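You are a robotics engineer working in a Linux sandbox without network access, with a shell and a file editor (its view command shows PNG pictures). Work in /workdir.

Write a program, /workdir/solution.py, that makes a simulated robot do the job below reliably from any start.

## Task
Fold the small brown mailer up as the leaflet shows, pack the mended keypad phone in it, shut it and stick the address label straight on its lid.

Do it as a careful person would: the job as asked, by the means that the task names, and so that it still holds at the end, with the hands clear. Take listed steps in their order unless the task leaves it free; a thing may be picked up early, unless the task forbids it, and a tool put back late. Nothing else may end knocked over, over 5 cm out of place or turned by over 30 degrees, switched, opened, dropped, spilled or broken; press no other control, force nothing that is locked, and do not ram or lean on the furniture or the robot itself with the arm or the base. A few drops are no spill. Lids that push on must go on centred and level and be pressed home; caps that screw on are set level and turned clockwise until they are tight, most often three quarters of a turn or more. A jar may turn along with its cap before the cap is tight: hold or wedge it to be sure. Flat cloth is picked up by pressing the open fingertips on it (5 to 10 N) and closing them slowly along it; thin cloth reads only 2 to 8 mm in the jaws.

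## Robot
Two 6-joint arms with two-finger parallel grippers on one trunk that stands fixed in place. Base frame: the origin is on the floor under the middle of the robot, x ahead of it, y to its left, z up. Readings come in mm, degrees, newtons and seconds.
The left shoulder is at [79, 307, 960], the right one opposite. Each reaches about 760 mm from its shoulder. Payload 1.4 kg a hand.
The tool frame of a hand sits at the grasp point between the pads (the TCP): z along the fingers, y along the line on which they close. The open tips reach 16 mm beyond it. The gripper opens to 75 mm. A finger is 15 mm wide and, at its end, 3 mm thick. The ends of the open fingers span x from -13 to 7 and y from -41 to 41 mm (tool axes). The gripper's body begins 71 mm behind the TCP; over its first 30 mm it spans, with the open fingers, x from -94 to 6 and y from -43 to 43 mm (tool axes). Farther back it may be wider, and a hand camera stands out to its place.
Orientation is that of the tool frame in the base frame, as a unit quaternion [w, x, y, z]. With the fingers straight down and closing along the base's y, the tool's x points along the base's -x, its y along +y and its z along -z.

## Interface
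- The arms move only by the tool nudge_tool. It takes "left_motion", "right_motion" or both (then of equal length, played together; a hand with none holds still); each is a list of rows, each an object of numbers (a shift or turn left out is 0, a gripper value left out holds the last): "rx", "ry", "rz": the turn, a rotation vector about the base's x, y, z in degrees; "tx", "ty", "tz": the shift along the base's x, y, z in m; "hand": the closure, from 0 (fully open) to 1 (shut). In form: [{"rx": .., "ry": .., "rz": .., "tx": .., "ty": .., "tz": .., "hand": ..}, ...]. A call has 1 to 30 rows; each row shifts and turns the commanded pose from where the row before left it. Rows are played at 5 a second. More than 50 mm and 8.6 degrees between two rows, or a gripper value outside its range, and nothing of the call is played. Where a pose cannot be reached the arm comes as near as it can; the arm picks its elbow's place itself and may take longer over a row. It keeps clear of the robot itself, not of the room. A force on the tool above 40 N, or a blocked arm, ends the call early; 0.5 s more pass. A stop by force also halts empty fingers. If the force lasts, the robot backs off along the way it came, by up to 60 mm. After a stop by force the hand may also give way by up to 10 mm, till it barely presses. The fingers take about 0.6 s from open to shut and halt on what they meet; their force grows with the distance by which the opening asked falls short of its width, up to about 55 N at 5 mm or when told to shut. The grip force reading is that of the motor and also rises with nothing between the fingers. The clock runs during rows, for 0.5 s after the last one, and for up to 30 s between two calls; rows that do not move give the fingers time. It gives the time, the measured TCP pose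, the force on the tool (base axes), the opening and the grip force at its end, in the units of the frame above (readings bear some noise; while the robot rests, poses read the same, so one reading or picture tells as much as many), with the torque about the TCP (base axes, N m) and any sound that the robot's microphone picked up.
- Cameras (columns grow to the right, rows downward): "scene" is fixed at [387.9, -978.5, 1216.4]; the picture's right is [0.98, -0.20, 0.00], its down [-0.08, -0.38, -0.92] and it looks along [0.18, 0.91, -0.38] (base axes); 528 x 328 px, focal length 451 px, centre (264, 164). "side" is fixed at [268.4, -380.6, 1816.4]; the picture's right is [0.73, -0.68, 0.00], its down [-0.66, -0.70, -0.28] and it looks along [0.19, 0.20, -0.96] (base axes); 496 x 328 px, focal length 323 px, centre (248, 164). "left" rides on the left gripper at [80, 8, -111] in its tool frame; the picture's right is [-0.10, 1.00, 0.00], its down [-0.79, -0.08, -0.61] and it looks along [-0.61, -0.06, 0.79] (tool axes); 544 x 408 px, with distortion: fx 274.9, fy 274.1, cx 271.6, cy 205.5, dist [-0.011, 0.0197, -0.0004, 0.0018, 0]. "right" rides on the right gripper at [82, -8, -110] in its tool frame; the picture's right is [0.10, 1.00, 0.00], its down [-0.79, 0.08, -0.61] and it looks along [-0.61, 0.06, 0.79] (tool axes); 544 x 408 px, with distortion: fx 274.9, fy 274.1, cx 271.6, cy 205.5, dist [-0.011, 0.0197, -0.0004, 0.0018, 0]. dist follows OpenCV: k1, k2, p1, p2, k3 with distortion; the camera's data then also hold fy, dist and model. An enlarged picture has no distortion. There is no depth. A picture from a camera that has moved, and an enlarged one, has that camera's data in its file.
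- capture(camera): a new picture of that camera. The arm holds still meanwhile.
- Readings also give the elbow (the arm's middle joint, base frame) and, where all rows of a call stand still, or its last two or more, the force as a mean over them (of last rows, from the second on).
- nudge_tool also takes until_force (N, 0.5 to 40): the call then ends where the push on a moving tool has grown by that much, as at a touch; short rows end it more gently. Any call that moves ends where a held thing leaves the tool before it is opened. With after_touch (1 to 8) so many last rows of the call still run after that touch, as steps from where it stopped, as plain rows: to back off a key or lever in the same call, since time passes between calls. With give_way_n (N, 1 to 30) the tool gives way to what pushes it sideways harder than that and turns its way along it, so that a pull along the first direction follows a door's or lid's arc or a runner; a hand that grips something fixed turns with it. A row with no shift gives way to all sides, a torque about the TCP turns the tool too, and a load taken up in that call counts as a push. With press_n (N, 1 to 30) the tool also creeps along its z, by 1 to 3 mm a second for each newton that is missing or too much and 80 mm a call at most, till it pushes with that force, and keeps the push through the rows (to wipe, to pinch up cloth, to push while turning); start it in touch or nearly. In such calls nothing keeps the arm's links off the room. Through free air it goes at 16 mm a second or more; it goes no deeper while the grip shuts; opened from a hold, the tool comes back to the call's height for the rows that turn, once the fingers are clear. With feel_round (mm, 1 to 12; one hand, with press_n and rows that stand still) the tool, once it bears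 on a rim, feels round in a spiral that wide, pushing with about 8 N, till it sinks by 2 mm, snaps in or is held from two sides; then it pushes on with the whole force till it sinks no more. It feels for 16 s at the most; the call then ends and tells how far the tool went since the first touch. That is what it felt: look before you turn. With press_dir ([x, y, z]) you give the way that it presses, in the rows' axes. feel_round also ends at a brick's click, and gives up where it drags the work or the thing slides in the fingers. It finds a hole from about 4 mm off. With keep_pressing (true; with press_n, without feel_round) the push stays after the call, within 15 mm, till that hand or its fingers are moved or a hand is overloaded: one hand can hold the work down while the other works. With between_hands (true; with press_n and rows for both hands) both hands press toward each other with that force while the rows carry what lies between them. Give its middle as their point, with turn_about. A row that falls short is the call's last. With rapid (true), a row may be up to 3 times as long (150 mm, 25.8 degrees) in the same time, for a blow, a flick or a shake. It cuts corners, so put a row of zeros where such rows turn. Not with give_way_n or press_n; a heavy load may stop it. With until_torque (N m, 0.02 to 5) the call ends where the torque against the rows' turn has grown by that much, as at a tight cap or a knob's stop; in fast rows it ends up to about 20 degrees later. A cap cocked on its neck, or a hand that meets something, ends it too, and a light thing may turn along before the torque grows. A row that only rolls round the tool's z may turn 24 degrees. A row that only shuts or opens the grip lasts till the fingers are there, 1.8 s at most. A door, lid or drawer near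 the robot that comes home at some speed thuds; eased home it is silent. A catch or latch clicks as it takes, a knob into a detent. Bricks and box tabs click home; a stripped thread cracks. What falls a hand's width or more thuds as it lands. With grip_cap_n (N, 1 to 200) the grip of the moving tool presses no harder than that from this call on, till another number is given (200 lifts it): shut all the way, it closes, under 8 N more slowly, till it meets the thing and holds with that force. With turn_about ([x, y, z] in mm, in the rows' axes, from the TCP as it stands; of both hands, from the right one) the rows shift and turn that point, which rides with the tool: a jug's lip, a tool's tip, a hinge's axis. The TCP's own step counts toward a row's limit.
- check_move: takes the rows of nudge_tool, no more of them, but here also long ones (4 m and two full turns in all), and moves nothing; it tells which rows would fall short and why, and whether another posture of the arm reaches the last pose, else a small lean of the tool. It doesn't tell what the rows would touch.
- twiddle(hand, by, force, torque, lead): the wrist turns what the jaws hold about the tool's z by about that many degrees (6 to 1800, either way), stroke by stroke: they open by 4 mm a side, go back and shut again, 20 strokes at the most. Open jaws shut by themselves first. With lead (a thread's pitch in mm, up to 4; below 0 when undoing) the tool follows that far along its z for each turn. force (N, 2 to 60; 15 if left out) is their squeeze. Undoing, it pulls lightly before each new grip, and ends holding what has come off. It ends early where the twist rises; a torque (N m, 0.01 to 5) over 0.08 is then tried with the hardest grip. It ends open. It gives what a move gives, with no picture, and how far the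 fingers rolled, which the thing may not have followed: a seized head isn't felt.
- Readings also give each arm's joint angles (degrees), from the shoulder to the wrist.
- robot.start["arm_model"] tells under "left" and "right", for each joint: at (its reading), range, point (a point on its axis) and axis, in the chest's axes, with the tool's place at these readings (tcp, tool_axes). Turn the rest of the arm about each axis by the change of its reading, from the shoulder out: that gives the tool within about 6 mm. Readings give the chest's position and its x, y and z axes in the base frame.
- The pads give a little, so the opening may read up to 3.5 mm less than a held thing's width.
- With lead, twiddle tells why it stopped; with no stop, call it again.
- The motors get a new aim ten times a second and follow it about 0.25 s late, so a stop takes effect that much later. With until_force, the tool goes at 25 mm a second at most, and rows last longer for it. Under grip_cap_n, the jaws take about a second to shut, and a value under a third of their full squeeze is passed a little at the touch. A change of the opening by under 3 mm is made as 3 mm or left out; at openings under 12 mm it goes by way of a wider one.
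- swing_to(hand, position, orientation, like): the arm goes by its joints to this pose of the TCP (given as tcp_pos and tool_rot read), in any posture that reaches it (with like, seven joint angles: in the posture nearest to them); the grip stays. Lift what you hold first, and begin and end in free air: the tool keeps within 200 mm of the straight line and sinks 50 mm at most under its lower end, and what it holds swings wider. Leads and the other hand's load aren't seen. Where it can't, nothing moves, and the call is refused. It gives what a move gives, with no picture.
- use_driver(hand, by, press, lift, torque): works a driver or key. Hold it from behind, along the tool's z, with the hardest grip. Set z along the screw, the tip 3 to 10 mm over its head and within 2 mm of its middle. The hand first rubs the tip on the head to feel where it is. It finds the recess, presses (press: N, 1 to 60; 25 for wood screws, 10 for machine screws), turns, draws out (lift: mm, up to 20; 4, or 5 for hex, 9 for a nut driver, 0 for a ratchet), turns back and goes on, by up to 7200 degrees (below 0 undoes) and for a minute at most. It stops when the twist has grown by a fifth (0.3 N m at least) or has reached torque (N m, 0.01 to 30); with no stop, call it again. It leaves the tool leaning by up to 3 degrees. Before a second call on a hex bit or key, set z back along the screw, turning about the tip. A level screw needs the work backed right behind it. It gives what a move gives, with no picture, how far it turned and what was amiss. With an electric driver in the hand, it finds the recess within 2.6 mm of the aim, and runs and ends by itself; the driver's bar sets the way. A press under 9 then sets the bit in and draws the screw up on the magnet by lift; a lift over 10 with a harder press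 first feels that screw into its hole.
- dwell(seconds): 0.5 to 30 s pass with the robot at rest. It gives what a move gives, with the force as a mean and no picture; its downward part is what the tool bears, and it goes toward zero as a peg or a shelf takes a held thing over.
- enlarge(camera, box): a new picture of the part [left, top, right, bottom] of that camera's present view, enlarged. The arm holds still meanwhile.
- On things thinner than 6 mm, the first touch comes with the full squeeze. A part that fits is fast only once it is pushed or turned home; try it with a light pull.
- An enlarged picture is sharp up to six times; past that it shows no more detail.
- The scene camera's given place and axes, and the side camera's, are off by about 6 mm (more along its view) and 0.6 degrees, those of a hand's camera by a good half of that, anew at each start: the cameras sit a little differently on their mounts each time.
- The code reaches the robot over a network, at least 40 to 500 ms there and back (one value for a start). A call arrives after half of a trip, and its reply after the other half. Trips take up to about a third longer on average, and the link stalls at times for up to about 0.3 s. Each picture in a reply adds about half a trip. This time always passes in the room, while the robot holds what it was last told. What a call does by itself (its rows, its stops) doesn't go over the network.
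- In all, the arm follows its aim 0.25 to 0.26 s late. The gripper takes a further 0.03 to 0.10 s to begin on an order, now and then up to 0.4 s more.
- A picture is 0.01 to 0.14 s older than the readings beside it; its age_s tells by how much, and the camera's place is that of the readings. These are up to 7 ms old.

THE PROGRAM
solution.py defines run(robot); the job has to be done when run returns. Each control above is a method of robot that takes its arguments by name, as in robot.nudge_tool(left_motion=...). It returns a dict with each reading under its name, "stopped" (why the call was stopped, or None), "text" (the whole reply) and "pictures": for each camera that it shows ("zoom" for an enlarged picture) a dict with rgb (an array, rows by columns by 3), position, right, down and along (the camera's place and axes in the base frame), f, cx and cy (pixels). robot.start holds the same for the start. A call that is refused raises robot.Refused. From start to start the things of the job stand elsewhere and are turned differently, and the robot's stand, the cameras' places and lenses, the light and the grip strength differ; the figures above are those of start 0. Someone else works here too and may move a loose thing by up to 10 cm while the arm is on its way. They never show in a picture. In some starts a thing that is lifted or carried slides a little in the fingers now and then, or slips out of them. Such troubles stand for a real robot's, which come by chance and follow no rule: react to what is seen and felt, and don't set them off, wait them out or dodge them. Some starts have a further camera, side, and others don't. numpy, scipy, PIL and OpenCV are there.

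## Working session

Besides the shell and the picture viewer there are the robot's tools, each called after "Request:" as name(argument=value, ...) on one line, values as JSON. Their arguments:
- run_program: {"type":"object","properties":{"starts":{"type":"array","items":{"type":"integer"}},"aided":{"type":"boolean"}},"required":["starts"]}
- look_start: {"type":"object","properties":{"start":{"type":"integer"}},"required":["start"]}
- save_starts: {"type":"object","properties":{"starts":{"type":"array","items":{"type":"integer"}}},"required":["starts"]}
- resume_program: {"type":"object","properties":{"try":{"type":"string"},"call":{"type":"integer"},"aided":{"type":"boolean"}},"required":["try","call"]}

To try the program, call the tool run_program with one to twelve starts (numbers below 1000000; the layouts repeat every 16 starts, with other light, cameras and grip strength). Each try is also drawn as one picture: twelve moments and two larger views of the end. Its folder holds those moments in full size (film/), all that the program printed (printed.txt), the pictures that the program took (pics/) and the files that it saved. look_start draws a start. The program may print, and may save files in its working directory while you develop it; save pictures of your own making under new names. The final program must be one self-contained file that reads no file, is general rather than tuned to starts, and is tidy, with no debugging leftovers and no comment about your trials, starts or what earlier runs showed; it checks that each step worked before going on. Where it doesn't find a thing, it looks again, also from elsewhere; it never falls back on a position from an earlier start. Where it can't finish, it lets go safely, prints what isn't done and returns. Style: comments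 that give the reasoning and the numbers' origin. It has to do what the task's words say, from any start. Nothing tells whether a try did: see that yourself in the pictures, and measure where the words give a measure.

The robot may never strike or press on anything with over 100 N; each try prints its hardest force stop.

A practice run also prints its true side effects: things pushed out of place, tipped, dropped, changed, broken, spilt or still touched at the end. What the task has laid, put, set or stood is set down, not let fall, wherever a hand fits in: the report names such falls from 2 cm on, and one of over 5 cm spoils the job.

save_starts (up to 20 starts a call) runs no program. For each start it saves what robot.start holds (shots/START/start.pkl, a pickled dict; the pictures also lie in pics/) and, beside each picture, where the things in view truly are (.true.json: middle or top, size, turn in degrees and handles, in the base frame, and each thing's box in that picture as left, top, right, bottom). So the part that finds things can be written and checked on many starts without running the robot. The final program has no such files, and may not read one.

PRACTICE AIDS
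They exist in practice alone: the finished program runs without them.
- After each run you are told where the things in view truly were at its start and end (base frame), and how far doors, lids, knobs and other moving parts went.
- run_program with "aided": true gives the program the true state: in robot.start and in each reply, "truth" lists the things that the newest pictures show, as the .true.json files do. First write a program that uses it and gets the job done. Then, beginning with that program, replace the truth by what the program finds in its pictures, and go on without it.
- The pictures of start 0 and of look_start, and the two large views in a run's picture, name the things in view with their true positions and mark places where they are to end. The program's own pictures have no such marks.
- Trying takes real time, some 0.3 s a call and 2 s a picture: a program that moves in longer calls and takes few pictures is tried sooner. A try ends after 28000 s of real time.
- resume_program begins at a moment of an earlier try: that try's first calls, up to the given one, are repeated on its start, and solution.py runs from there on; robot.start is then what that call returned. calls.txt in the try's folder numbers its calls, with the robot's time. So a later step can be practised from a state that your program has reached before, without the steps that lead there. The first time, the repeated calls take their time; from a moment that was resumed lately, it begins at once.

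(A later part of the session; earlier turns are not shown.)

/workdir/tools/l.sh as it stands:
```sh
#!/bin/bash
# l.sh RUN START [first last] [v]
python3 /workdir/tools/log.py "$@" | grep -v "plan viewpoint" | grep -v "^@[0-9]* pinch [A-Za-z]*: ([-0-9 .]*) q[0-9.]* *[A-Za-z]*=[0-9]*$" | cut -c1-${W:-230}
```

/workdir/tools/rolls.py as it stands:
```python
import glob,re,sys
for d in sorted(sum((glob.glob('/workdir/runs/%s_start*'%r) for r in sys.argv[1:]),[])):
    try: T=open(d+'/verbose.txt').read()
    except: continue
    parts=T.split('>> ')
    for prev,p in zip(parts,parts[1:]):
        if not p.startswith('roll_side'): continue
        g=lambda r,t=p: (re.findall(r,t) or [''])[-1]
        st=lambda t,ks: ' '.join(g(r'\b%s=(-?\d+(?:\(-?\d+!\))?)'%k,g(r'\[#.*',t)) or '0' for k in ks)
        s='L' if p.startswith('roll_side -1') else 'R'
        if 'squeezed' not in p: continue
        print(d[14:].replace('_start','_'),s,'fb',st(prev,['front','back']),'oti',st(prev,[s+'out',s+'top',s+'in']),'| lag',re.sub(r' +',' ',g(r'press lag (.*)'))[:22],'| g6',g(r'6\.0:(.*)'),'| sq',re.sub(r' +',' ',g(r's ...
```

Request:
run_program(starts=[19,23,28,29], aided=true)

```text
start 19: the program ran to its end; ended at 1349 s after 678 calls; force stops 0; side effects: none; picture: runs/079_start19/film.png
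truly, at the start (base frame, mm): small brown mailer middle [346.0, -104.0, 741.0], turned 108.0 degrees; mended keypad phone middle [341.0, 186.0, 748.0], turned 172.0 degrees; small brown mailer inside top [343.0, -105.0, 743.0], turned 108.0 degrees; address label middle [389.0, -367.0, 815.0], turned -98.0 degrees; small brown mailer right inner wall middle [294.0, 60.0, 741.0], turned to 0.0 degrees (shut 90.0, open 0.0); small brown mailer left back ear middle [308.0, -235.0, 741.0], turned to 0.0 degrees (shut 90.0, open 0.0); small brown mailer right wall top middle [302.0, 34.0, 741.0], turned to 0.0 degrees (shut 90.0, open 0.0); small brown mailer right outer wall middle [310.0, 8.0, 741.0], turned to -0.0 degrees (shut 90.0, open 0.0); small brown mailer left wall top middle [391.0, -242.0, 741.0], turned to 0.0 degrees (shut 90.0, open 0.0); small brown mailer left inner wall middle [399.0, -267.0, 741.0], turned to 0.0 degrees (shut 90.0, open 0.0); small brown mailer left outer wall middle [383.0, -216.0, 741.0], turned to -0.0 degrees (shut 90.0, open 0.0); label feeder middle [427.0, -372.0, 777.0], turned -98.0 degrees; small brown mailer right back ear middle [239.0, -20.0, 741.0], turned to 0.0 degrees (shut 90.0, open 0.0); small brown mailer left lid wing middle [228.0, -246.0, 741.0], turned to 0.0 degrees (shut 90.0, open 0.0); small brown mailer right front ear middle [385.0, 27.0, 741.0], turned to -0.0 degrees (shut 90.0, open 0.0); small brown mailer back wall middle [272.0, -128.0, 741.0], turned to -0.0 degrees (shut 90.0, open 0.0)
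truly, at the end (base frame, mm): small brown mailer middle [436.0, 15.0, 741.0], turned -78.0 degrees; mended keypad phone middle [240.0, 189.0, 748.0], turned -91.0 degrees; small brown mailer inside top [440.0, 16.0, 743.0], turned -78.0 degrees; address label middle [389.0, -367.0, 815.0], turned -98.0 degrees; label feeder middle [427.0, -372.0, 777.0], turned -98.0 degrees; small brown mailer left lid wing middle [472.0, 124.0, 843.0], turned to -4.3 degrees (shut 90.0, open 0.0); small brown mailer left wall top middle [417.0, 103.0, 790.0], turned to 81.0 degrees (shut 90.0, open 0.0); small brown mailer right wall top middle [462.0, -106.0, 782.0], turned to 48.9 degrees (shut 90.0, open 0.0); small brown mailer left outer wall middle [417.0, 107.0, 766.0], turned to 89.5 degrees (shut 90.0, open 0.0); small brown mailer left front ear middle [387.0, 97.0, 765.0], turned to 89.4 degrees (shut 90.0, open 0.0); small brown mailer left inner wall middle [418.0, 100.0, 767.0], turned to 98.1 degrees (shut 90.0, open 0.0); small brown mailer right inner wall middle [458.0, -84.0, 794.0], turned to 59.1 degrees (shut 90.0, open 0.0); small brown mailer left back ear middle [448.0, 110.0, 765.0], turned to 89.4 degrees (shut 90.0, open 0.0); small brown mailer right front ear middle [425.0, -81.0, 765.0], turned to 86.4 degrees (shut 90.0, open 0.0); small brown mailer right outer wall middle [459.0, -91.0, 760.0], turned to 50.3 degrees (shut 90.0, open 0.0); small brown mailer right lid wing middle [513.0, -70.0, 843.0], turned to -1.4 degrees (shut 90.0, open 0.0)
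truly, parts that move: small brown mailer right inner wall turns from 90 (shut) to 0 (open) degrees: 0 at the start, 0 to 91.4 on the way, 59.1 at the end; small brown mailer left back ear turns from 90 (shut) to 0 (open) degrees: 0 at the start, 0 to 146.7 on the way, 89.4 at the end; small brown mailer right wall top turns from 90 (shut) to 0 (open) degrees: 0 at the start, -0.1 to 88.3 on the way, 48.9 at the end; small brown mailer right outer wall turns from 90 (shut) to 0 (open) degrees: -0 at the start, -0.1 to 92.4 on the way, 50.3 at the end; small brown mailer left wall top turns from 90 (shut) to 0 (open) degrees: 0 at the start, -0.1 to 81 on the way, 81 at the end; small brown mailer left inner wall turns from 90 (shut) to 0 (open) degrees: 0 at the start, 0 to 110.9 on the way, 98.1 at the end; small brown mailer left outer wall turns from 90 (shut) to 0 (open) degrees: -0 at the start, -0.1 to 90.8 on the way, 89.5 at the end; small brown mailer right back ear turns from 90 (shut) to 0 (open) degrees: 0 at the start, 0 to 142.1 on the way, 85.3 at the end
Not done: the mailer is not folded up, the phone is not packed, the lid is not shut, the label is not on the lid

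start 23: the program ran to its end; ended at 1418 s after 706 calls; force stops 0; side effects: none; picture: runs/079_start23/film.png
truly, at the start (base frame, mm): small brown mailer middle [355.0, 56.0, 741.0], turned 58.0 degrees; mended keypad phone middle [546.0, 286.0, 748.0], turned -52.0 degrees; small brown mailer inside top [351.0, 58.0, 743.0], turned 58.0 degrees; address label middle [309.0, -272.0, 815.0], turned -115.0 degrees; small brown mailer left inner wall middle [263.0, -90.0, 741.0], turned to 0.0 degrees (shut 90.0, open 0.0); small brown mailer left wall top middle [277.0, -67.0, 741.0], turned to 0.0 degrees (shut 90.0, open 0.0); small brown mailer left front ear middle [359.0, -81.0, 741.0], turned to -0.0 degrees (shut 90.0, open 0.0); small brown mailer left outer wall middle [292.0, -44.0, 741.0], turned to 0.0 degrees (shut 90.0, open 0.0); label feeder middle [344.0, -288.0, 777.0], turned -115.0 degrees; small brown mailer left back ear middle [229.0, 1.0, 741.0], turned to 0.0 degrees (shut 90.0, open 0.0); small brown mailer front wall middle [420.0, 14.0, 741.0], turned to 0.0 degrees (shut 90.0, open 0.0); small brown mailer back wall middle [289.0, 97.0, 741.0], turned to -0.0 degrees (shut 90.0, open 0.0); small brown mailer left lid wing middle [170.0, 55.0, 741.0], turned to 0.0 degrees (shut 90.0, open 0.0); small brown mailer lid middle [224.0, 138.0, 741.0], turned to -0.0 degrees (shut 90.0, open 0.0); small brown mailer right front ear middle [480.0, 110.0, 741.0], turned to -0.0 degrees (shut 90.0, open 0.0); small brown mailer right outer wall middle [418.0, 155.0, 741.0], turned to -0.0 degrees (shut 90.0, open 0.0)
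truly, at the end (base frame, mm): small brown mailer middle [412.0, 6.0, 741.0], turned -87.0 degrees; mended keypad phone middle [372.0, 356.0, 748.0], turned 1.0 degrees; small brown mailer inside top [416.0, 6.0, 743.0], turned -87.0 degrees; address label middle [309.0, -272.0, 815.0], turned -115.0 degrees; label feeder middle [344.0, -288.0, 777.0], turned -115.0 degrees; small brown mailer left inner wall middle [405.0, 131.0, 798.0], turned to 62.9 degrees (shut 90.0, open 0.0); small brown mailer right inner wall middle [423.0, -162.0, 754.0], turned to 28.1 degrees (shut 90.0, open 0.0); small brown mailer left wall top middle [404.0, 139.0, 774.0], turned to 14.9 degrees (shut 90.0, open 0.0); small brown mailer right wall top middle [421.0, -138.0, 742.0], turned to 0.6 degrees (shut 90.0, open 0.0); small brown mailer left outer wall middle [406.0, 118.0, 756.0], turned to 38.0 degrees (shut 90.0, open 0.0); small brown mailer right front ear middle [385.0, -87.0, 766.0], turned to 85.6 degrees (shut 90.0, open 0.0); small brown mailer left lid wing middle [491.0, 110.0, 839.0], turned to -1.5 degrees (shut 90.0, open 0.0); small brown mailer left front ear middle [374.0, 92.0, 766.0], turned to 95.1 degrees (shut 90.0, open 0.0); small brown mailer right outer wall middle [420.0, -111.0, 742.0], turned to 1.0 degrees (shut 90.0, open 0.0); small brown mailer right lid wing middle [497.0, -87.0, 841.0], turned to 20.1 degrees (shut 90.0, open 0.0); small brown mailer left back ear middle [445.0, 100.0, 770.0], turned to 86.8 degrees (shut 90.0, open 0.0)
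truly, parts that move: small brown mailer left inner wall turns from 90 (shut) to 0 (open) degrees: 0 at the start, -0.1 to 136.6 on the way, 62.9 at the end; small brown mailer left wall top turns from 90 (shut) to 0 (open) degrees: 0 at the start, -0.8 to 67.4 on the way, 14.9 at the end; small brown mailer left front ear turns from 90 (shut) to 0 (open) degrees: -0 at the start, -16.4 to 160.6 on the way, 95.1 at the end; small brown mailer left outer wall turns from 90 (shut) to 0 (open) degrees: 0 at the start, -0.1 to 90.7 on the way, 38 at the end; small brown mailer left back ear turns from 90 (shut) to 0 (open) degrees: 0 at the start, 0 to 146.9 on the way, 86.8 at the end; small brown mailer front wall turns from 90 (shut) to 0 (open) degrees: 0 at the start, -0.1 to 141.9 on the way, 84.7 at the end; small brown mailer back wall turns from 90 (shut) to 0 (open) degrees: -0 at the start, -0 to 128.6 on the way, 89.4 at the end; small brown mailer left lid wing turns from 90 (shut) to 0 (open) degrees: 0 at the start, -3.2 to 13.8 on the way, -1.5 at the end
Not done: the mailer is not folded up, the phone is not packed, the lid is not shut, the label is not on the lid

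start 28: the program ran to its end; ended at 1334 s after 659 calls; force stops 0; side effects: none; picture: runs/079_start28/film.png
truly, at the start (base frame, mm): small brown mailer middle [448.0, 25.0, 741.0], turned -177.0 degrees; mended keypad phone middle [474.0, 295.0, 748.0], turned 178.0 degrees; small brown mailer inside top [448.0, 21.0, 743.0], turned -177.0 degrees; address label middle [604.0, -274.0, 815.0], turned -76.0 degrees; small brown mailer tuck flap middle [458.0, -202.0, 741.0], turned to 0.0 degrees (shut 90.0, open 0.0); small brown mailer right lid wing middle [356.0, -135.0, 741.0], turned to 0.0 degrees (shut 90.0, open 0.0); label feeder middle [641.0, -264.0, 777.0], turned -76.0 degrees
truly, at the end (base frame, mm): small brown mailer middle [413.0, 0.0, 741.0], turned -87.0 degrees; mended keypad phone middle [408.0, -7.0, 751.0], turned 93.0 degrees; small brown mailer inside top [417.0, 0.0, 743.0], turned -87.0 degrees; address label middle [414.0, -18.0, 789.0], turned -87.0 degrees; small brown mailer left wall top middle [409.0, 90.0, 790.0], turned to 76.2 degrees (shut 90.0, open 0.0); small brown mailer right wall top middle [418.0, -90.0, 790.0], turned to 82.4 degrees (shut 90.0, open 0.0); small brown mailer right front ear middle [387.0, -91.0, 764.0], turned to 89.5 degrees (shut 90.0, open 0.0); small brown mailer left front ear middle [378.0, 89.0, 764.0], turned to 89.5 degrees (shut 90.0, open 0.0); small brown mailer left outer wall middle [409.0, 93.0, 766.0], turned to 89.6 degrees (shut 90.0, open 0.0); small brown mailer right outer wall middle [418.0, -93.0, 766.0], turned to 89.5 degrees (shut 90.0, open 0.0); small brown mailer left inner wall middle [409.0, 86.0, 768.0], turned to 102.7 degrees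 (shut 90.0, open 0.0); small brown mailer left lid wing middle [409.0, 82.0, 770.0], turned to 88.7 degrees (shut 90.0, open 0.0); small brown mailer right inner wall middle [418.0, -86.0, 767.0], turned to 96.6 degrees (shut 90.0, open 0.0); small brown mailer right lid wing middle [417.0, -82.0, 770.0], turned to 88.7 degrees (shut 90.0, open 0.0); small brown mailer left back ear middle [439.0, 92.0, 764.0], turned to 89.5 degrees (shut 90.0, open 0.0); small brown mailer right back ear middle [448.0, -88.0, 764.0], turned to 89.5 degrees (shut 90.0, open 0.0)
truly, parts that move: small brown mailer tuck flap turns from 90 (shut) to 0 (open) degrees: 0 at the start, -5 to 121.5 on the way, 88.1 at the end; small brown mailer right lid wing turns from 90 (shut) to 0 (open) degrees: 0 at the start, -6.4 to 145.8 on the way, 88.7 at the end; small brown mailer right front ear turns from 90 (shut) to 0 (open) degrees: -0 at the start, -13.1 to 150.4 on the way, 89.5 at the end; small brown mailer right back ear turns from 90 (shut) to 0 (open) degrees: 0 at the start, 0 to 146.8 on the way, 89.5 at the end; small brown mailer front wall turns from 90 (shut) to 0 (open) degrees: 0 at the start, -0.1 to 140.8 on the way, 89.3 at the end; small brown mailer right wall top turns from 90 (shut) to 0 (open) degrees: -0 at the start, -0.1 to 99.6 on the way, 82.4 at the end; small brown mailer lid turns from 90 (shut) to 0 (open) degrees: -0 at the start, -14.2 to 91.3 on the way, 91.3 at the end; small brown mailer right outer wall turns from 90 (shut) to 0 (open) degrees: -0 at the start, -0.1 to 90.8 on the way, 89.5 at the end
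Done.

start 29: the program ran to its end; ended at 1617 s after 743 calls; force stops 1, the hardest at 40 N; side effects: none; picture: runs/079_start29/film.png
truly, at the start (base frame, mm): small brown mailer middle [326.0, -14.0, 741.0], turned -102.0 degrees; mended keypad phone middle [455.0, 284.0, 748.0], turned 11.0 degrees; small brown mailer inside top [329.0, -15.0, 743.0], turned -102.0 degrees; address label middle [474.0, -252.0, 815.0], turned -106.0 degrees; small brown mailer left front ear middle [274.0, 113.0, 741.0], turned to -0.0 degrees (shut 90.0, open 0.0); small brown mailer left outer wall middle [350.0, 101.0, 741.0], turned to -0.0 degrees (shut 90.0, open 0.0); small brown mailer left wall top middle [355.0, 128.0, 741.0], turned to 0.0 degrees (shut 90.0, open 0.0); small brown mailer left inner wall middle [361.0, 154.0, 741.0], turned to 0.0 degrees (shut 90.0, open 0.0); small brown mailer left back ear middle [424.0, 81.0, 741.0], turned to 0.0 degrees (shut 90.0, open 0.0); small brown mailer front wall middle [249.0, 2.0, 741.0], turned to -0.0 degrees (shut 90.0, open 0.0); small brown mailer back wall middle [402.0, -30.0, 741.0], turned to -0.0 degrees (shut 90.0, open 0.0); small brown mailer left lid wing middle [499.0, 51.0, 741.0], turned to 0.0 degrees (shut 90.0, open 0.0); small brown mailer lid middle [477.0, -46.0, 741.0], turned to -0.0 degrees (shut 90.0, open 0.0); small brown mailer right front ear middle [227.0, -109.0, 741.0], turned to -0.0 degrees (shut 90.0, open 0.0); small brown mailer right outer wall middle [301.0, -129.0, 741.0], turned to 0.0 degrees (shut 90.0, open 0.0); small brown mailer right back ear middle [377.0, -140.0, 741.0], turned to 0.0 degrees (shut 90.0, open 0.0)
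truly, at the end (base frame, mm): small brown mailer middle [405.0, 29.0, 741.0], turned -96.0 degrees; mended keypad phone middle [249.0, 325.0, 748.0], turned 91.0 degrees; small brown mailer inside top [409.0, 29.0, 743.0], turned -96.0 degrees; address label middle [474.0, -252.0, 815.0], turned -106.0 degrees; label feeder middle [511.0, -262.0, 777.0], turned -106.0 degrees; small brown mailer left inner wall middle [418.0, 158.0, 784.0], turned to 71.0 degrees (shut 90.0, open 0.0); small brown mailer right inner wall middle [387.0, -140.0, 750.0], turned to 18.6 degrees (shut 90.0, open 0.0); small brown mailer left wall top middle [419.0, 169.0, 762.0], turned to 31.5 degrees (shut 90.0, open 0.0); small brown mailer left front ear middle [381.0, 123.0, 767.0], turned to 86.8 degrees (shut 90.0, open 0.0); small brown mailer right wall top middle [390.0, -115.0, 742.0], turned to 0.1 degrees (shut 90.0, open 0.0); small brown mailer left outer wall middle [417.0, 144.0, 750.0], turned to 21.2 degrees (shut 90.0, open 0.0); small brown mailer right lid wing middle [481.0, -79.0, 838.0], turned to -1.3 degrees (shut 90.0, open 0.0); small brown mailer left lid wing middle [502.0, 119.0, 838.0], turned to -0.3 degrees (shut 90.0, open 0.0); small brown mailer right outer wall middle [392.0, -88.0, 742.0], turned to 0.9 degrees (shut 90.0, open 0.0); small brown mailer right front ear middle [362.0, -58.0, 767.0], turned to 86.2 degrees (shut 90.0, open 0.0); small brown mailer left back ear middle [453.0, 116.0, 770.0], turned to 86.2 degrees (shut 90.0, open 0.0)
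truly, parts that move: small brown mailer left front ear turns from 90 (shut) to 0 (open) degrees: -0 at the start, -12.3 to 149.3 on the way, 86.8 at the end; small brown mailer left outer wall turns from 90 (shut) to 0 (open) degrees: -0 at the start, -0.1 to 90.7 on the way, 21.2 at the end; small brown mailer left wall top turns from 90 (shut) to 0 (open) degrees: 0 at the start, -0.1 to 60 on the way, 31.5 at the end; small brown mailer left inner wall turns from 90 (shut) to 0 (open) degrees: 0 at the start, 0 to 126.4 on the way, 71 at the end; small brown mailer left back ear turns from 90 (shut) to 0 (open) degrees: 0 at the start, 0 to 145.7 on the way, 86.2 at the end; small brown mailer front wall turns from 90 (shut) to 0 (open) degrees: -0 at the start, -0 to 140.4 on the way, 83.7 at the end; small brown mailer back wall turns from 90 (shut) to 0 (open) degrees: -0 at the start, -0 to 126.2 on the way, 71.5 at the end; small brown mailer left lid wing turns from 90 (shut) to 0 (open) degrees: 0 at the start, -5.5 to 3.7 on the way, -0.3 at the end
Not done: the mailer is not folded up, the phone is not packed, the lid is not shut, the label is not on the lid
```

```bash
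cd /workdir; python3 tools/rolls.py 079 | sed 's/ | 6.0:[^|]*| 6.0:[^|]*|/ |/' ; for s in 19 23 29; do echo == $s; W=200 tools/l.sh 079 $s | grep 'way \|FAIL\|roll\|lift_side\|flatten'; done
```

```text
079_19 L fb 76 64 oti 43 -4(1!) 25 | lag [-2.5 -1. 6.3] 2.44646 | g6 F4,-5 e-3,-9 w-0 | sq 8.6 [-86.6 2.6 20.5] | roll 6 9.7 => 90 0 0 82 89
079_19 R fb 82 83 oti 43 0 22 | lag  | g6 F-3,-4 e-0,-6 w0 | sq 15.3 [86.1 3.3 26.4] | roll 6 16.6 => 53 28(49!) 68(47!) 83 82
079_19 R fb 83 82 oti 53 28(49!) 68(47!) | lag  | g6 F-1,-7 e17,-36 w-1 | sq 0.0 [63.3 3.4 2.3] | roll 26 0.0 => 54 34 73(59!) 83 83
079_19 R fb 82 82 oti 53 34(49!) 72(59!) | lag  | g6 F0,-7 e18,-37 w-1 | sq 0.0 [65.1 -7. 3. ] | roll 26 0.0 CLICK
079_19 R fb 86 88 oti 27 30 70(59!) | lag  | g6 F-5,-6 e3,-35 w1 | sq 0.0 [75. 38.1 49.6] | roll 26 0.0 => 50 34(49!) 75(59!) 87 88
079_23 L fb 80 64 oti 40 4 24 | lag [-2.1 6.8 8.3] -0.5565 | g6 F3,-5 e1,-1 w-0 | sq 8.3 [-89.4 6. 19.5] | roll 26 20.8 => 52 36 76 83 73
079_23 L fb 83 73 oti 52 36 76 | lag [-2.3 -1.6 7.5] 0.4626 | g6 F-0,-8 e-18,-35 w-1 | sq 0.0 [-51.4 11.2 8. ] | roll 26 0.0 => 12 32 72 82 73
079_23 L fb 81 73 oti 42(17!) 32(37!) 132(76!) | lag [-0.9 -0.1 6.4] -1.796 | g6 F-1,-1 e-2,-2 w-1 | sq 2.1 [-91.3 -8.6 16.7] | roll 26 11.4 => 14 16(29!) 75(60!) 84 73
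079_23 L fb 83 73 oti 40(24!) 76(38!) 91(76!) | lag [-2. 2.1 6.6] -1.36108 | g6 F6,-3 e-3,-3 w10 | sq 45.1 [-74.7 6.1 22.2] | roll 26 45.0 => 35 35(15!) 46(63!) 83 74
079_28 L fb 79 63 oti 42 -4(1!) 24 | lag [-4. 0.2 8.8] 2.365948 | g6 F3,3 e-7,-3 w1 | sq 0.0 [-141.8 -41.6 3.8] | roll 26 0.0 => 50 -4(1!) 36 84 71
079_28 L fb 83 68 oti 48 -3(1!) 38(32!) | lag [-2.7 -2.1 7. ] 0.1235 | g6 F2,-5 e-2,-3 w-0 | sq 8.3 [-86.1 -0.2 8.1] | roll 22 21.6 CLICK
079_28 R fb 87 89 oti 36 -4(1!) 22 | lag  | g6 F-4,-5 e-0,-7 w0 | sq 16.6 [86.2 2.2 28.7] | roll 22 16.9 CLICK
079_29 L fb 76 65 oti 42 0 23 | lag [-2.5 -0.5 7.2] 0.0904 | g6 F4,-5 e-0,-5 w-0 | sq 8.4 [-89.3 3.5 23.6] | roll 6 9.6 => 52 33 73 82 72
079_29 L fb 82 72 oti 52 33 73 | lag [-4.3 -1.3 7.4] -0.782 | g6 F-1,-8 e-17,-37 w-2 | sq 0.0 [-61.6 53.4 39.5] | roll 26 0.0 => 41 30 69 83 72
079_29 L fb 80 70 oti 40 30 70 | lag [-1.4 0.8 5.8] -1.4809 | g6 F1,-7 e-15,-36 w-1 | sq 0.0 [-65.8 1.3 3.6] | roll 26 0.0 => 22 7(25!) 75(58!) 83 71
079_29 L fb 78 71 oti 26 6(33!) 98(73!) | lag [-2.7 3. 7.5] 3.988046 | g6 F3,-7 e-5,-35 w-1 | sq 0.0 [-102.1 -9.8 11.6] | roll 26 0.0 => 14 8(25!) 75(58!) 84 72
== 19
@65 pinch Lin: station [340.4 -103.1 108.3] inf -> ((7.9), ([370, 40, -85])) 14; no place for the phone -4 0; way 7; (360 -11 165.) 
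@80 pinch Lin: station [360 -10.8 165.1] inf -> ((7.9), ([370, 40, -85])) 14; no place for the phone -4 0; way 7; (473 66 -165.)  (476 65 -165.) 
@99 pinch Lin: station [475.9 65.1 -165 ] inf -> ((7.9), ([370, 40, -85])) 14; no place for the phone -4 0; way 7; (418 65 -116.) 
@114 pinch Lin: station [418.3 64.5 -115.8] 31.0 -> ((7.9), ([370, 40, -85])) 14; no place for the phone -4 0; way 7; (375 38 -88.) 
@381 lift_side -1: (395 22 -87.) Lout=43 <Ltop=-4(1!)>
@405 roll_side -1: !left the tool; (388 19 -93.) Lout=90 Lwing=-4 back=89 front=82 Lin=0 Ltop=0 Lbear=0 Lfear=0
@448 lift_side 1: (387 16 -93.) Rfear=88 Rout=43 back=83 Lwing=0
@472 roll_side 1: !left the tool; (387 16 -92.) Rin=68 Rout=53 Rtop=28 <Rin=68(47!)> <Rtop=28(49!)>
@513 roll_side 1: (394 -32 -83.) Lwing=-4 Rin=73 Rtop=34 <Rin=73(59!)>
@563 roll_side 1: plan plan_rail left reach -15; station [394.3 -32.3 -82.5] inf -> (0.0, ([410, 10, -88])) 1; way 101; (408 10 -88.) Lwing=0 <Rin=72(59!)> <Rtop=34(49!)>
@574 roll_side 1: !click; (408 12 -88.) Lwing=-4 Rin=70 Rout=27 Rtop=30 back=88 front=86 <Rfear=86(78!)> <Rin=70(59!)>
@624 roll_side 1: (430 16 -77.) Rin=75 Rout=50 Rtop=34 <Rin=75(59!)> <Rtop=34(49!)> END #678 t1349 wall1657 cpu198;
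== 23
@77 pinch Lin: station [362.8 53.3 57.2] inf -> ((0.6), ([390, 10, -88])) 1; way 15; (381 7 -4.) 
@92 pinch Lin: station [381 6.9 -3.8] inf -> ((0.6), ([390, 10, -88])) 1; way 30; (392 -2 -77.) 
@121 pinch Lin: station [391.1 -2.8 -77.1] 6.0 -> ((0.6), ([390, 10, -88])) 1; way 29; (392 10 -86.) 
@317 fold_ear 1 back: station [415.1 17.2 -65.4] 12.0 -> (0.0, ([410, 10, -88])) 1; way 51; (412 10 -88.) Rin=25 <Rin=25(29!)>
@361 fold_ear 1 front: plan right feeder -40; plan right label -14; station [411.7 9.3 -88.1] inf -> ((9.5), ([450, 70, -82])) 14; way 56; (451 68 -83.) Lin=24
@409 fold_ear -1 back: station [453 68.2 -82.3] 10.0 -> (0.0, ([410, 10, -88])) 1; way 51; (412 12 -88.) front=76 Ltop=0 <Rin=24(29!)>
@456 lift_side -1: (411 12 -87.) Lout=40 Rtop=0
@480 roll_side -1: !left the tool; (414 12 -86.) Lin=76 Lout=52 Ltop=36 Rwing=20 back=73 front=83
@523 roll_side -1: !meet the other arm; !left forearm leant; (419 17 -89.) Lin=72 Lout=12 Ltop=32 Rbear=80 <Lfear=87(58!)> <Rfear=85(79!)>
@575 lift_side -1: (419 16 -89.) Lin=132 Lout=42 <Lfear=86(61!)> <Lin=132(76!)> <Lout=42(17!)> <Ltop=32(37!)> <Rfear=84(79!)>
@599 roll_side -1: (420 16 -88.) Lin=75 Lout=14 Ltop=16 Rbear=76 <Lfear=85(75!)> <Lin=75(60!)> <Ltop=16(29!)> <Rfear=83(76!)>
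@638 lift_side -1: (419 15 -88.) Lfear=83 Lin=91 Lout=40 Ltop=76 Rtop=4 <Lfear=83(75!)> <Lin=91(76!)> <Lout=40(24!)> <Ltop=76(38!)> <Rfear=82(76!)>
@662 roll_side -1: !left the tool; (422 5 -87.) Lfear=90 Lin=46 Lout=35 Ltop=35 Rbear=83 Rtop=0 <Lfear=90(95!)> <Lin=46(63!)> <Ltop=35(15!)> END #706 t1418 wall1801 cpu276;
== 29
@65 pinch Lin: station [320.8 -11 -102.1] 25.0 -> ((0.6), ([390, 10, -88])) 1; way 26; (383 6 -91.) 
@145 pinch front: !limit at 40 N; FAILED stopped in row 3 (right hand): the force on the tool passed its limit at 40 N (the readings are from af; (384 2 -91.)  phone found [455.2 310 0.2];
@292 fold_ear 1 back: plan right feeder -24; plan right label -11; plan right reach -18; station [402.9 -3.3 -88.8] inf -> ((6.0), ([410, 100, -79])) 14; way 25; (409 100 -80.) back=65
@374 lift_side -1: station [408.2 100 -79.9] 6.0 -> (0.0, ([410, 40, -85])) 1; way 38; (410 44 -85.) 
@385 lift_side -1: (410 45 -85.) Lin=23 Lout=42
@409 roll_side -1: !left the tool; (406 45 -84.) Lin=73 Lout=52 Ltop=33 back=72 front=82
@447 roll_side -1: (441 54 -105.) Lin=69 Lout=41 Ltop=30 Rbear=79 Rfear=71 <Lfear=87(82!)>
@506 roll_side -1: plan right reach -13; station [440.9 54.1 -105.2] inf -> (0.0, ([410, 40, -85])) 1; way 39; (416 39 -85.) Lbear=90 <Lfear=86(82!)>
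@517 roll_side -1: !left forearm leant; !meet the other arm; (417 40 -87.) Lbear=85 Lfear=3 Lin=75 Lout=22 Ltop=7 Rbear=72 <Lfear=3(71!)> <Lin=75(58!)> <Ltop=7(25!)>
@590 lift_side -1: (427 38 -95.) Lin=24 Ltop=81 <Lin=24(73!)> <Lout=19(24!)> <Ltop=81(33!)>
@614 lift_side -1: (427 39 -95.) Lin=98 Lout=26 Ltop=6 <Lin=98(73!)> <Ltop=6(33!)>
@654 roll_side -1: (400 21 -96.) Lbear=61 Lfear=3 Lin=-11 Lout=16 Ltop=36 Rbear=88 Rfear=101 Rwing=44 back=67 front=84 <q0.69> <MERR [11.  1.  0.]> <Lbear=61(86!)> <Lfear=3(87!)> <Lin=-11(58!)> <Ltop=
@719 lift_side -1: (401 31 -96.) Lin=24 Ltop=79 <Lin=24(71!)> <Lout=16(21!)> <Ltop=79(32!)> END #743 t1617 wall1926 cpu269;
```

```bash
cd /workdir; W=700 tools/l.sh 079 19 513 513 v | grep -v 'plan carry\|phone seen'; W=700 tools/l.sh 079 29 447 447 v | grep -v 'plan carry\|phone seen\|  roll '
```

```text
@513 roll_side 1:
  plan __init__ right [11 0 29] tuck 10 lid 10 Rwing 10
  plan plan_rail left [38 -12] Rin 17 reach 21 tuck 28
  plan __init__ right [11 0 29] tuck 10 lid 10 Rwing 10
  plan plan_rail left [38 -12] Rin 17 reach 21 tuck 28
  ~ held 396 15 -93. Lbear=90 Lfear=90 Lin=108 Ltop=71 Lwing=-4 Rin=47 Rtop=49
  guide 1.0:F-0,-0 e2,-1 w-1 | 1.5:F-0,0 e1,-0 w0 | 2.0:F0,0 e0,-1 w-1 | 3.0:F0,0 e6,-10 w-1 | 3.0:F0,-1 e7,-11 w-1 | 3.0:F0,-2 e7,-10 w-1 | 3.5:F1,-3 e8,-13 w-1 | 3.5:F1,-4 e10,-14 w-2 | 3.5:F1,-5 e9,-14 w-2 | 4.0:F2,-6 e11,-17 w-0 | 4.0:F2,-7 e12,-17 w-0 | 4.0:F2,-7 e12,-17 w-0 | 5.0:F2,-7 e13,-34 w-1 | 5.0:F2,-7 e13,-35 w-1 | 5.0:F1,-7 e14,-35 w-1 | 5.5:F0,-7 e14,-36 w-1 | 5.5:F0,-7 e14,-36 w-1 |
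  ~ guided 407 17 -90. Lbear=90 Lfear=90 Lin=108 Ltop=71 Lwing=-4 Rbear=133 Rin=30 Rout=83 Rtop=79
  ~ upright 407 17 -90. Lbear=90 Lfear=90 Lin=108 Ltop=71 Lwing=-4 Rbear=118 Rfear=99 Rin=56 Rout=91 Rtop=62
  squeezed 0.0 [63.3 3.4 2.3]
  ~ squeezed 407 17 -90. Lbear=90 Lfear=90 Lin=108 Ltop=71 Lwing=-4 Rbear=89 Rin=75 Rout=88 Rtop=82
  roll 6 6.9 600 0.0 [62.3 2.2 1.5]
  roll 10 11.0 600 0.0 [62.6 1.4 1.4]
  roll 14 14.7 600 0.0 [62.6 1.3 1.2]
  roll 18 18.6 600 0.0 [62.7 1.1 1.3]
  roll 22 22.2 600 0.0 [62.6 1.7 1.4]
  ~ rolled 407 17 -90. Lbear=90 Lfear=90 Lin=108 Ltop=71 Lwing=-4 Rbear=89 Rin=74 Rout=88 Rtop=80
  roll 26 25.3 600 0.0 [61.5 2.4 2.1]
  ~ rolled 407 17 -90. Lbear=90 Lfear=90 Lin=108 Ltop=71 Lwing=-4 Rbear=89 Rin=74 Rout=88 Rtop=80
  => (394 -32 -83.) Lwing=-4 Rin=73 Rtop=34 <Rin=73(59!)>
@447 roll_side -1:
  plan __init__ left [14 2 28] Lwing 10 tuck 10 lid 10
  plan __init__ right [47 1 -86] Rwing 8 Rfear 8 Rin 8
  plan __init__ left [14 2 28] Lwing 10 tuck 10 lid 10
  plan __init__ right [47 1 -86] Rwing 8 Rfear 8 Rin 8
  press lag [-3.7 -2.8 7.1] 0.7
  ~ pressed 408 41 -85. Rbear=90 back=90 front=85
  press lag [-4.3 -1.3 7.4] -0.7
  ~ pressed 408 41 -85. Rbear=92 back=93
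  ~ held 408 41 -85. Rbear=92 back=93
  guide 1.0:F0,0 e-0,-1 w1 | 1.5:F1,-0 e-1,0 w0 | 2.0:F0,0 e-2,-3 w-0 | 3.0:F0,-0 e-10,-19 w-1 | 3.0:F0,-2 e-10,-18 w-1 | 3.0:F0,-3 e-10,-18 w-1 | 3.5:F0,-4 e-13,-20 w-1 | 3.5:F-0,-6 e-13,-21 w-1 | 3.5:F-1,-7 e-13,-21 w-1 | 4.0:F-1,-8 e-13,-23 w-1 | 4.0:F-1,-8 e-14,-23 w-1 | 4.0:F-1,-8 e-14,-23 w-1 | 5.0:F-1,-8 e-18,-34 w-1 | 5.0:F-1,-8 e-18,-35 w-1 | 5.0:F-1,-8 e-18,-35 w-1 | 5.5:F-1,-8 e-17,-36 w-
  ~ guided 408 41 -85. Lbear=89 Lfear=125 Lout=81 Ltop=44 Rbear=92 back=92 front=92
  ~ upright 424 43 -94. Lbear=89 Lin=87 Lout=70 Ltop=36 Rbear=90 Rout=3 front=89
  squeezed 0.0 [-61.6 53.4 39.5]
  ~ squeezed 436 45 -100. Lbear=89 Lfear=103 Lin=101 Lout=81 Ltop=28 Rbear=89 back=92
  ~ rolled 432 48 -97. Lbear=89 Lfear=89 Lin=107 Lout=86 Ltop=38 back=92 front=86
  ~ rolled 432 48 -97. Lbear=89 Lfear=89 Lin=103 Lout=86 Ltop=39 back=92 front=86
  route left tuck -7 close_views 
  => (441 54 -105.) Lin=69 Lout=41 Ltop=30 Rbear=79 Rfear=71 <Lfear=87(82!)>
```

```bash
cd /workdir; ls; wc -l src/*; ls runs | tail -12
```

```text
dev
looks
pics
runs
shots
solution.py
src
start0
tools
view
   182 src/10_geometry.py
    81 src/20_card.py
   258 src/30_arm.py
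   180 src/40_room.py
    91 src/45_moves.py
   180 src/50_views.py
   129 src/55_things.py
   169 src/60_tracking.py
   140 src/70_survey.py
   149 src/75_pushing.py
   350 src/80_folding.py
   180 src/85_finishing.py
   115 src/86_label.py
   177 src/88_stations.py
   152 src/90_job.py
  2533 total
dry_start1
dry_start11
dry_start12
dry_start13
dry_start15
dry_start2
dry_start3
dry_start4
dry_start5
dry_start6
dry_start8
dry_start9
```

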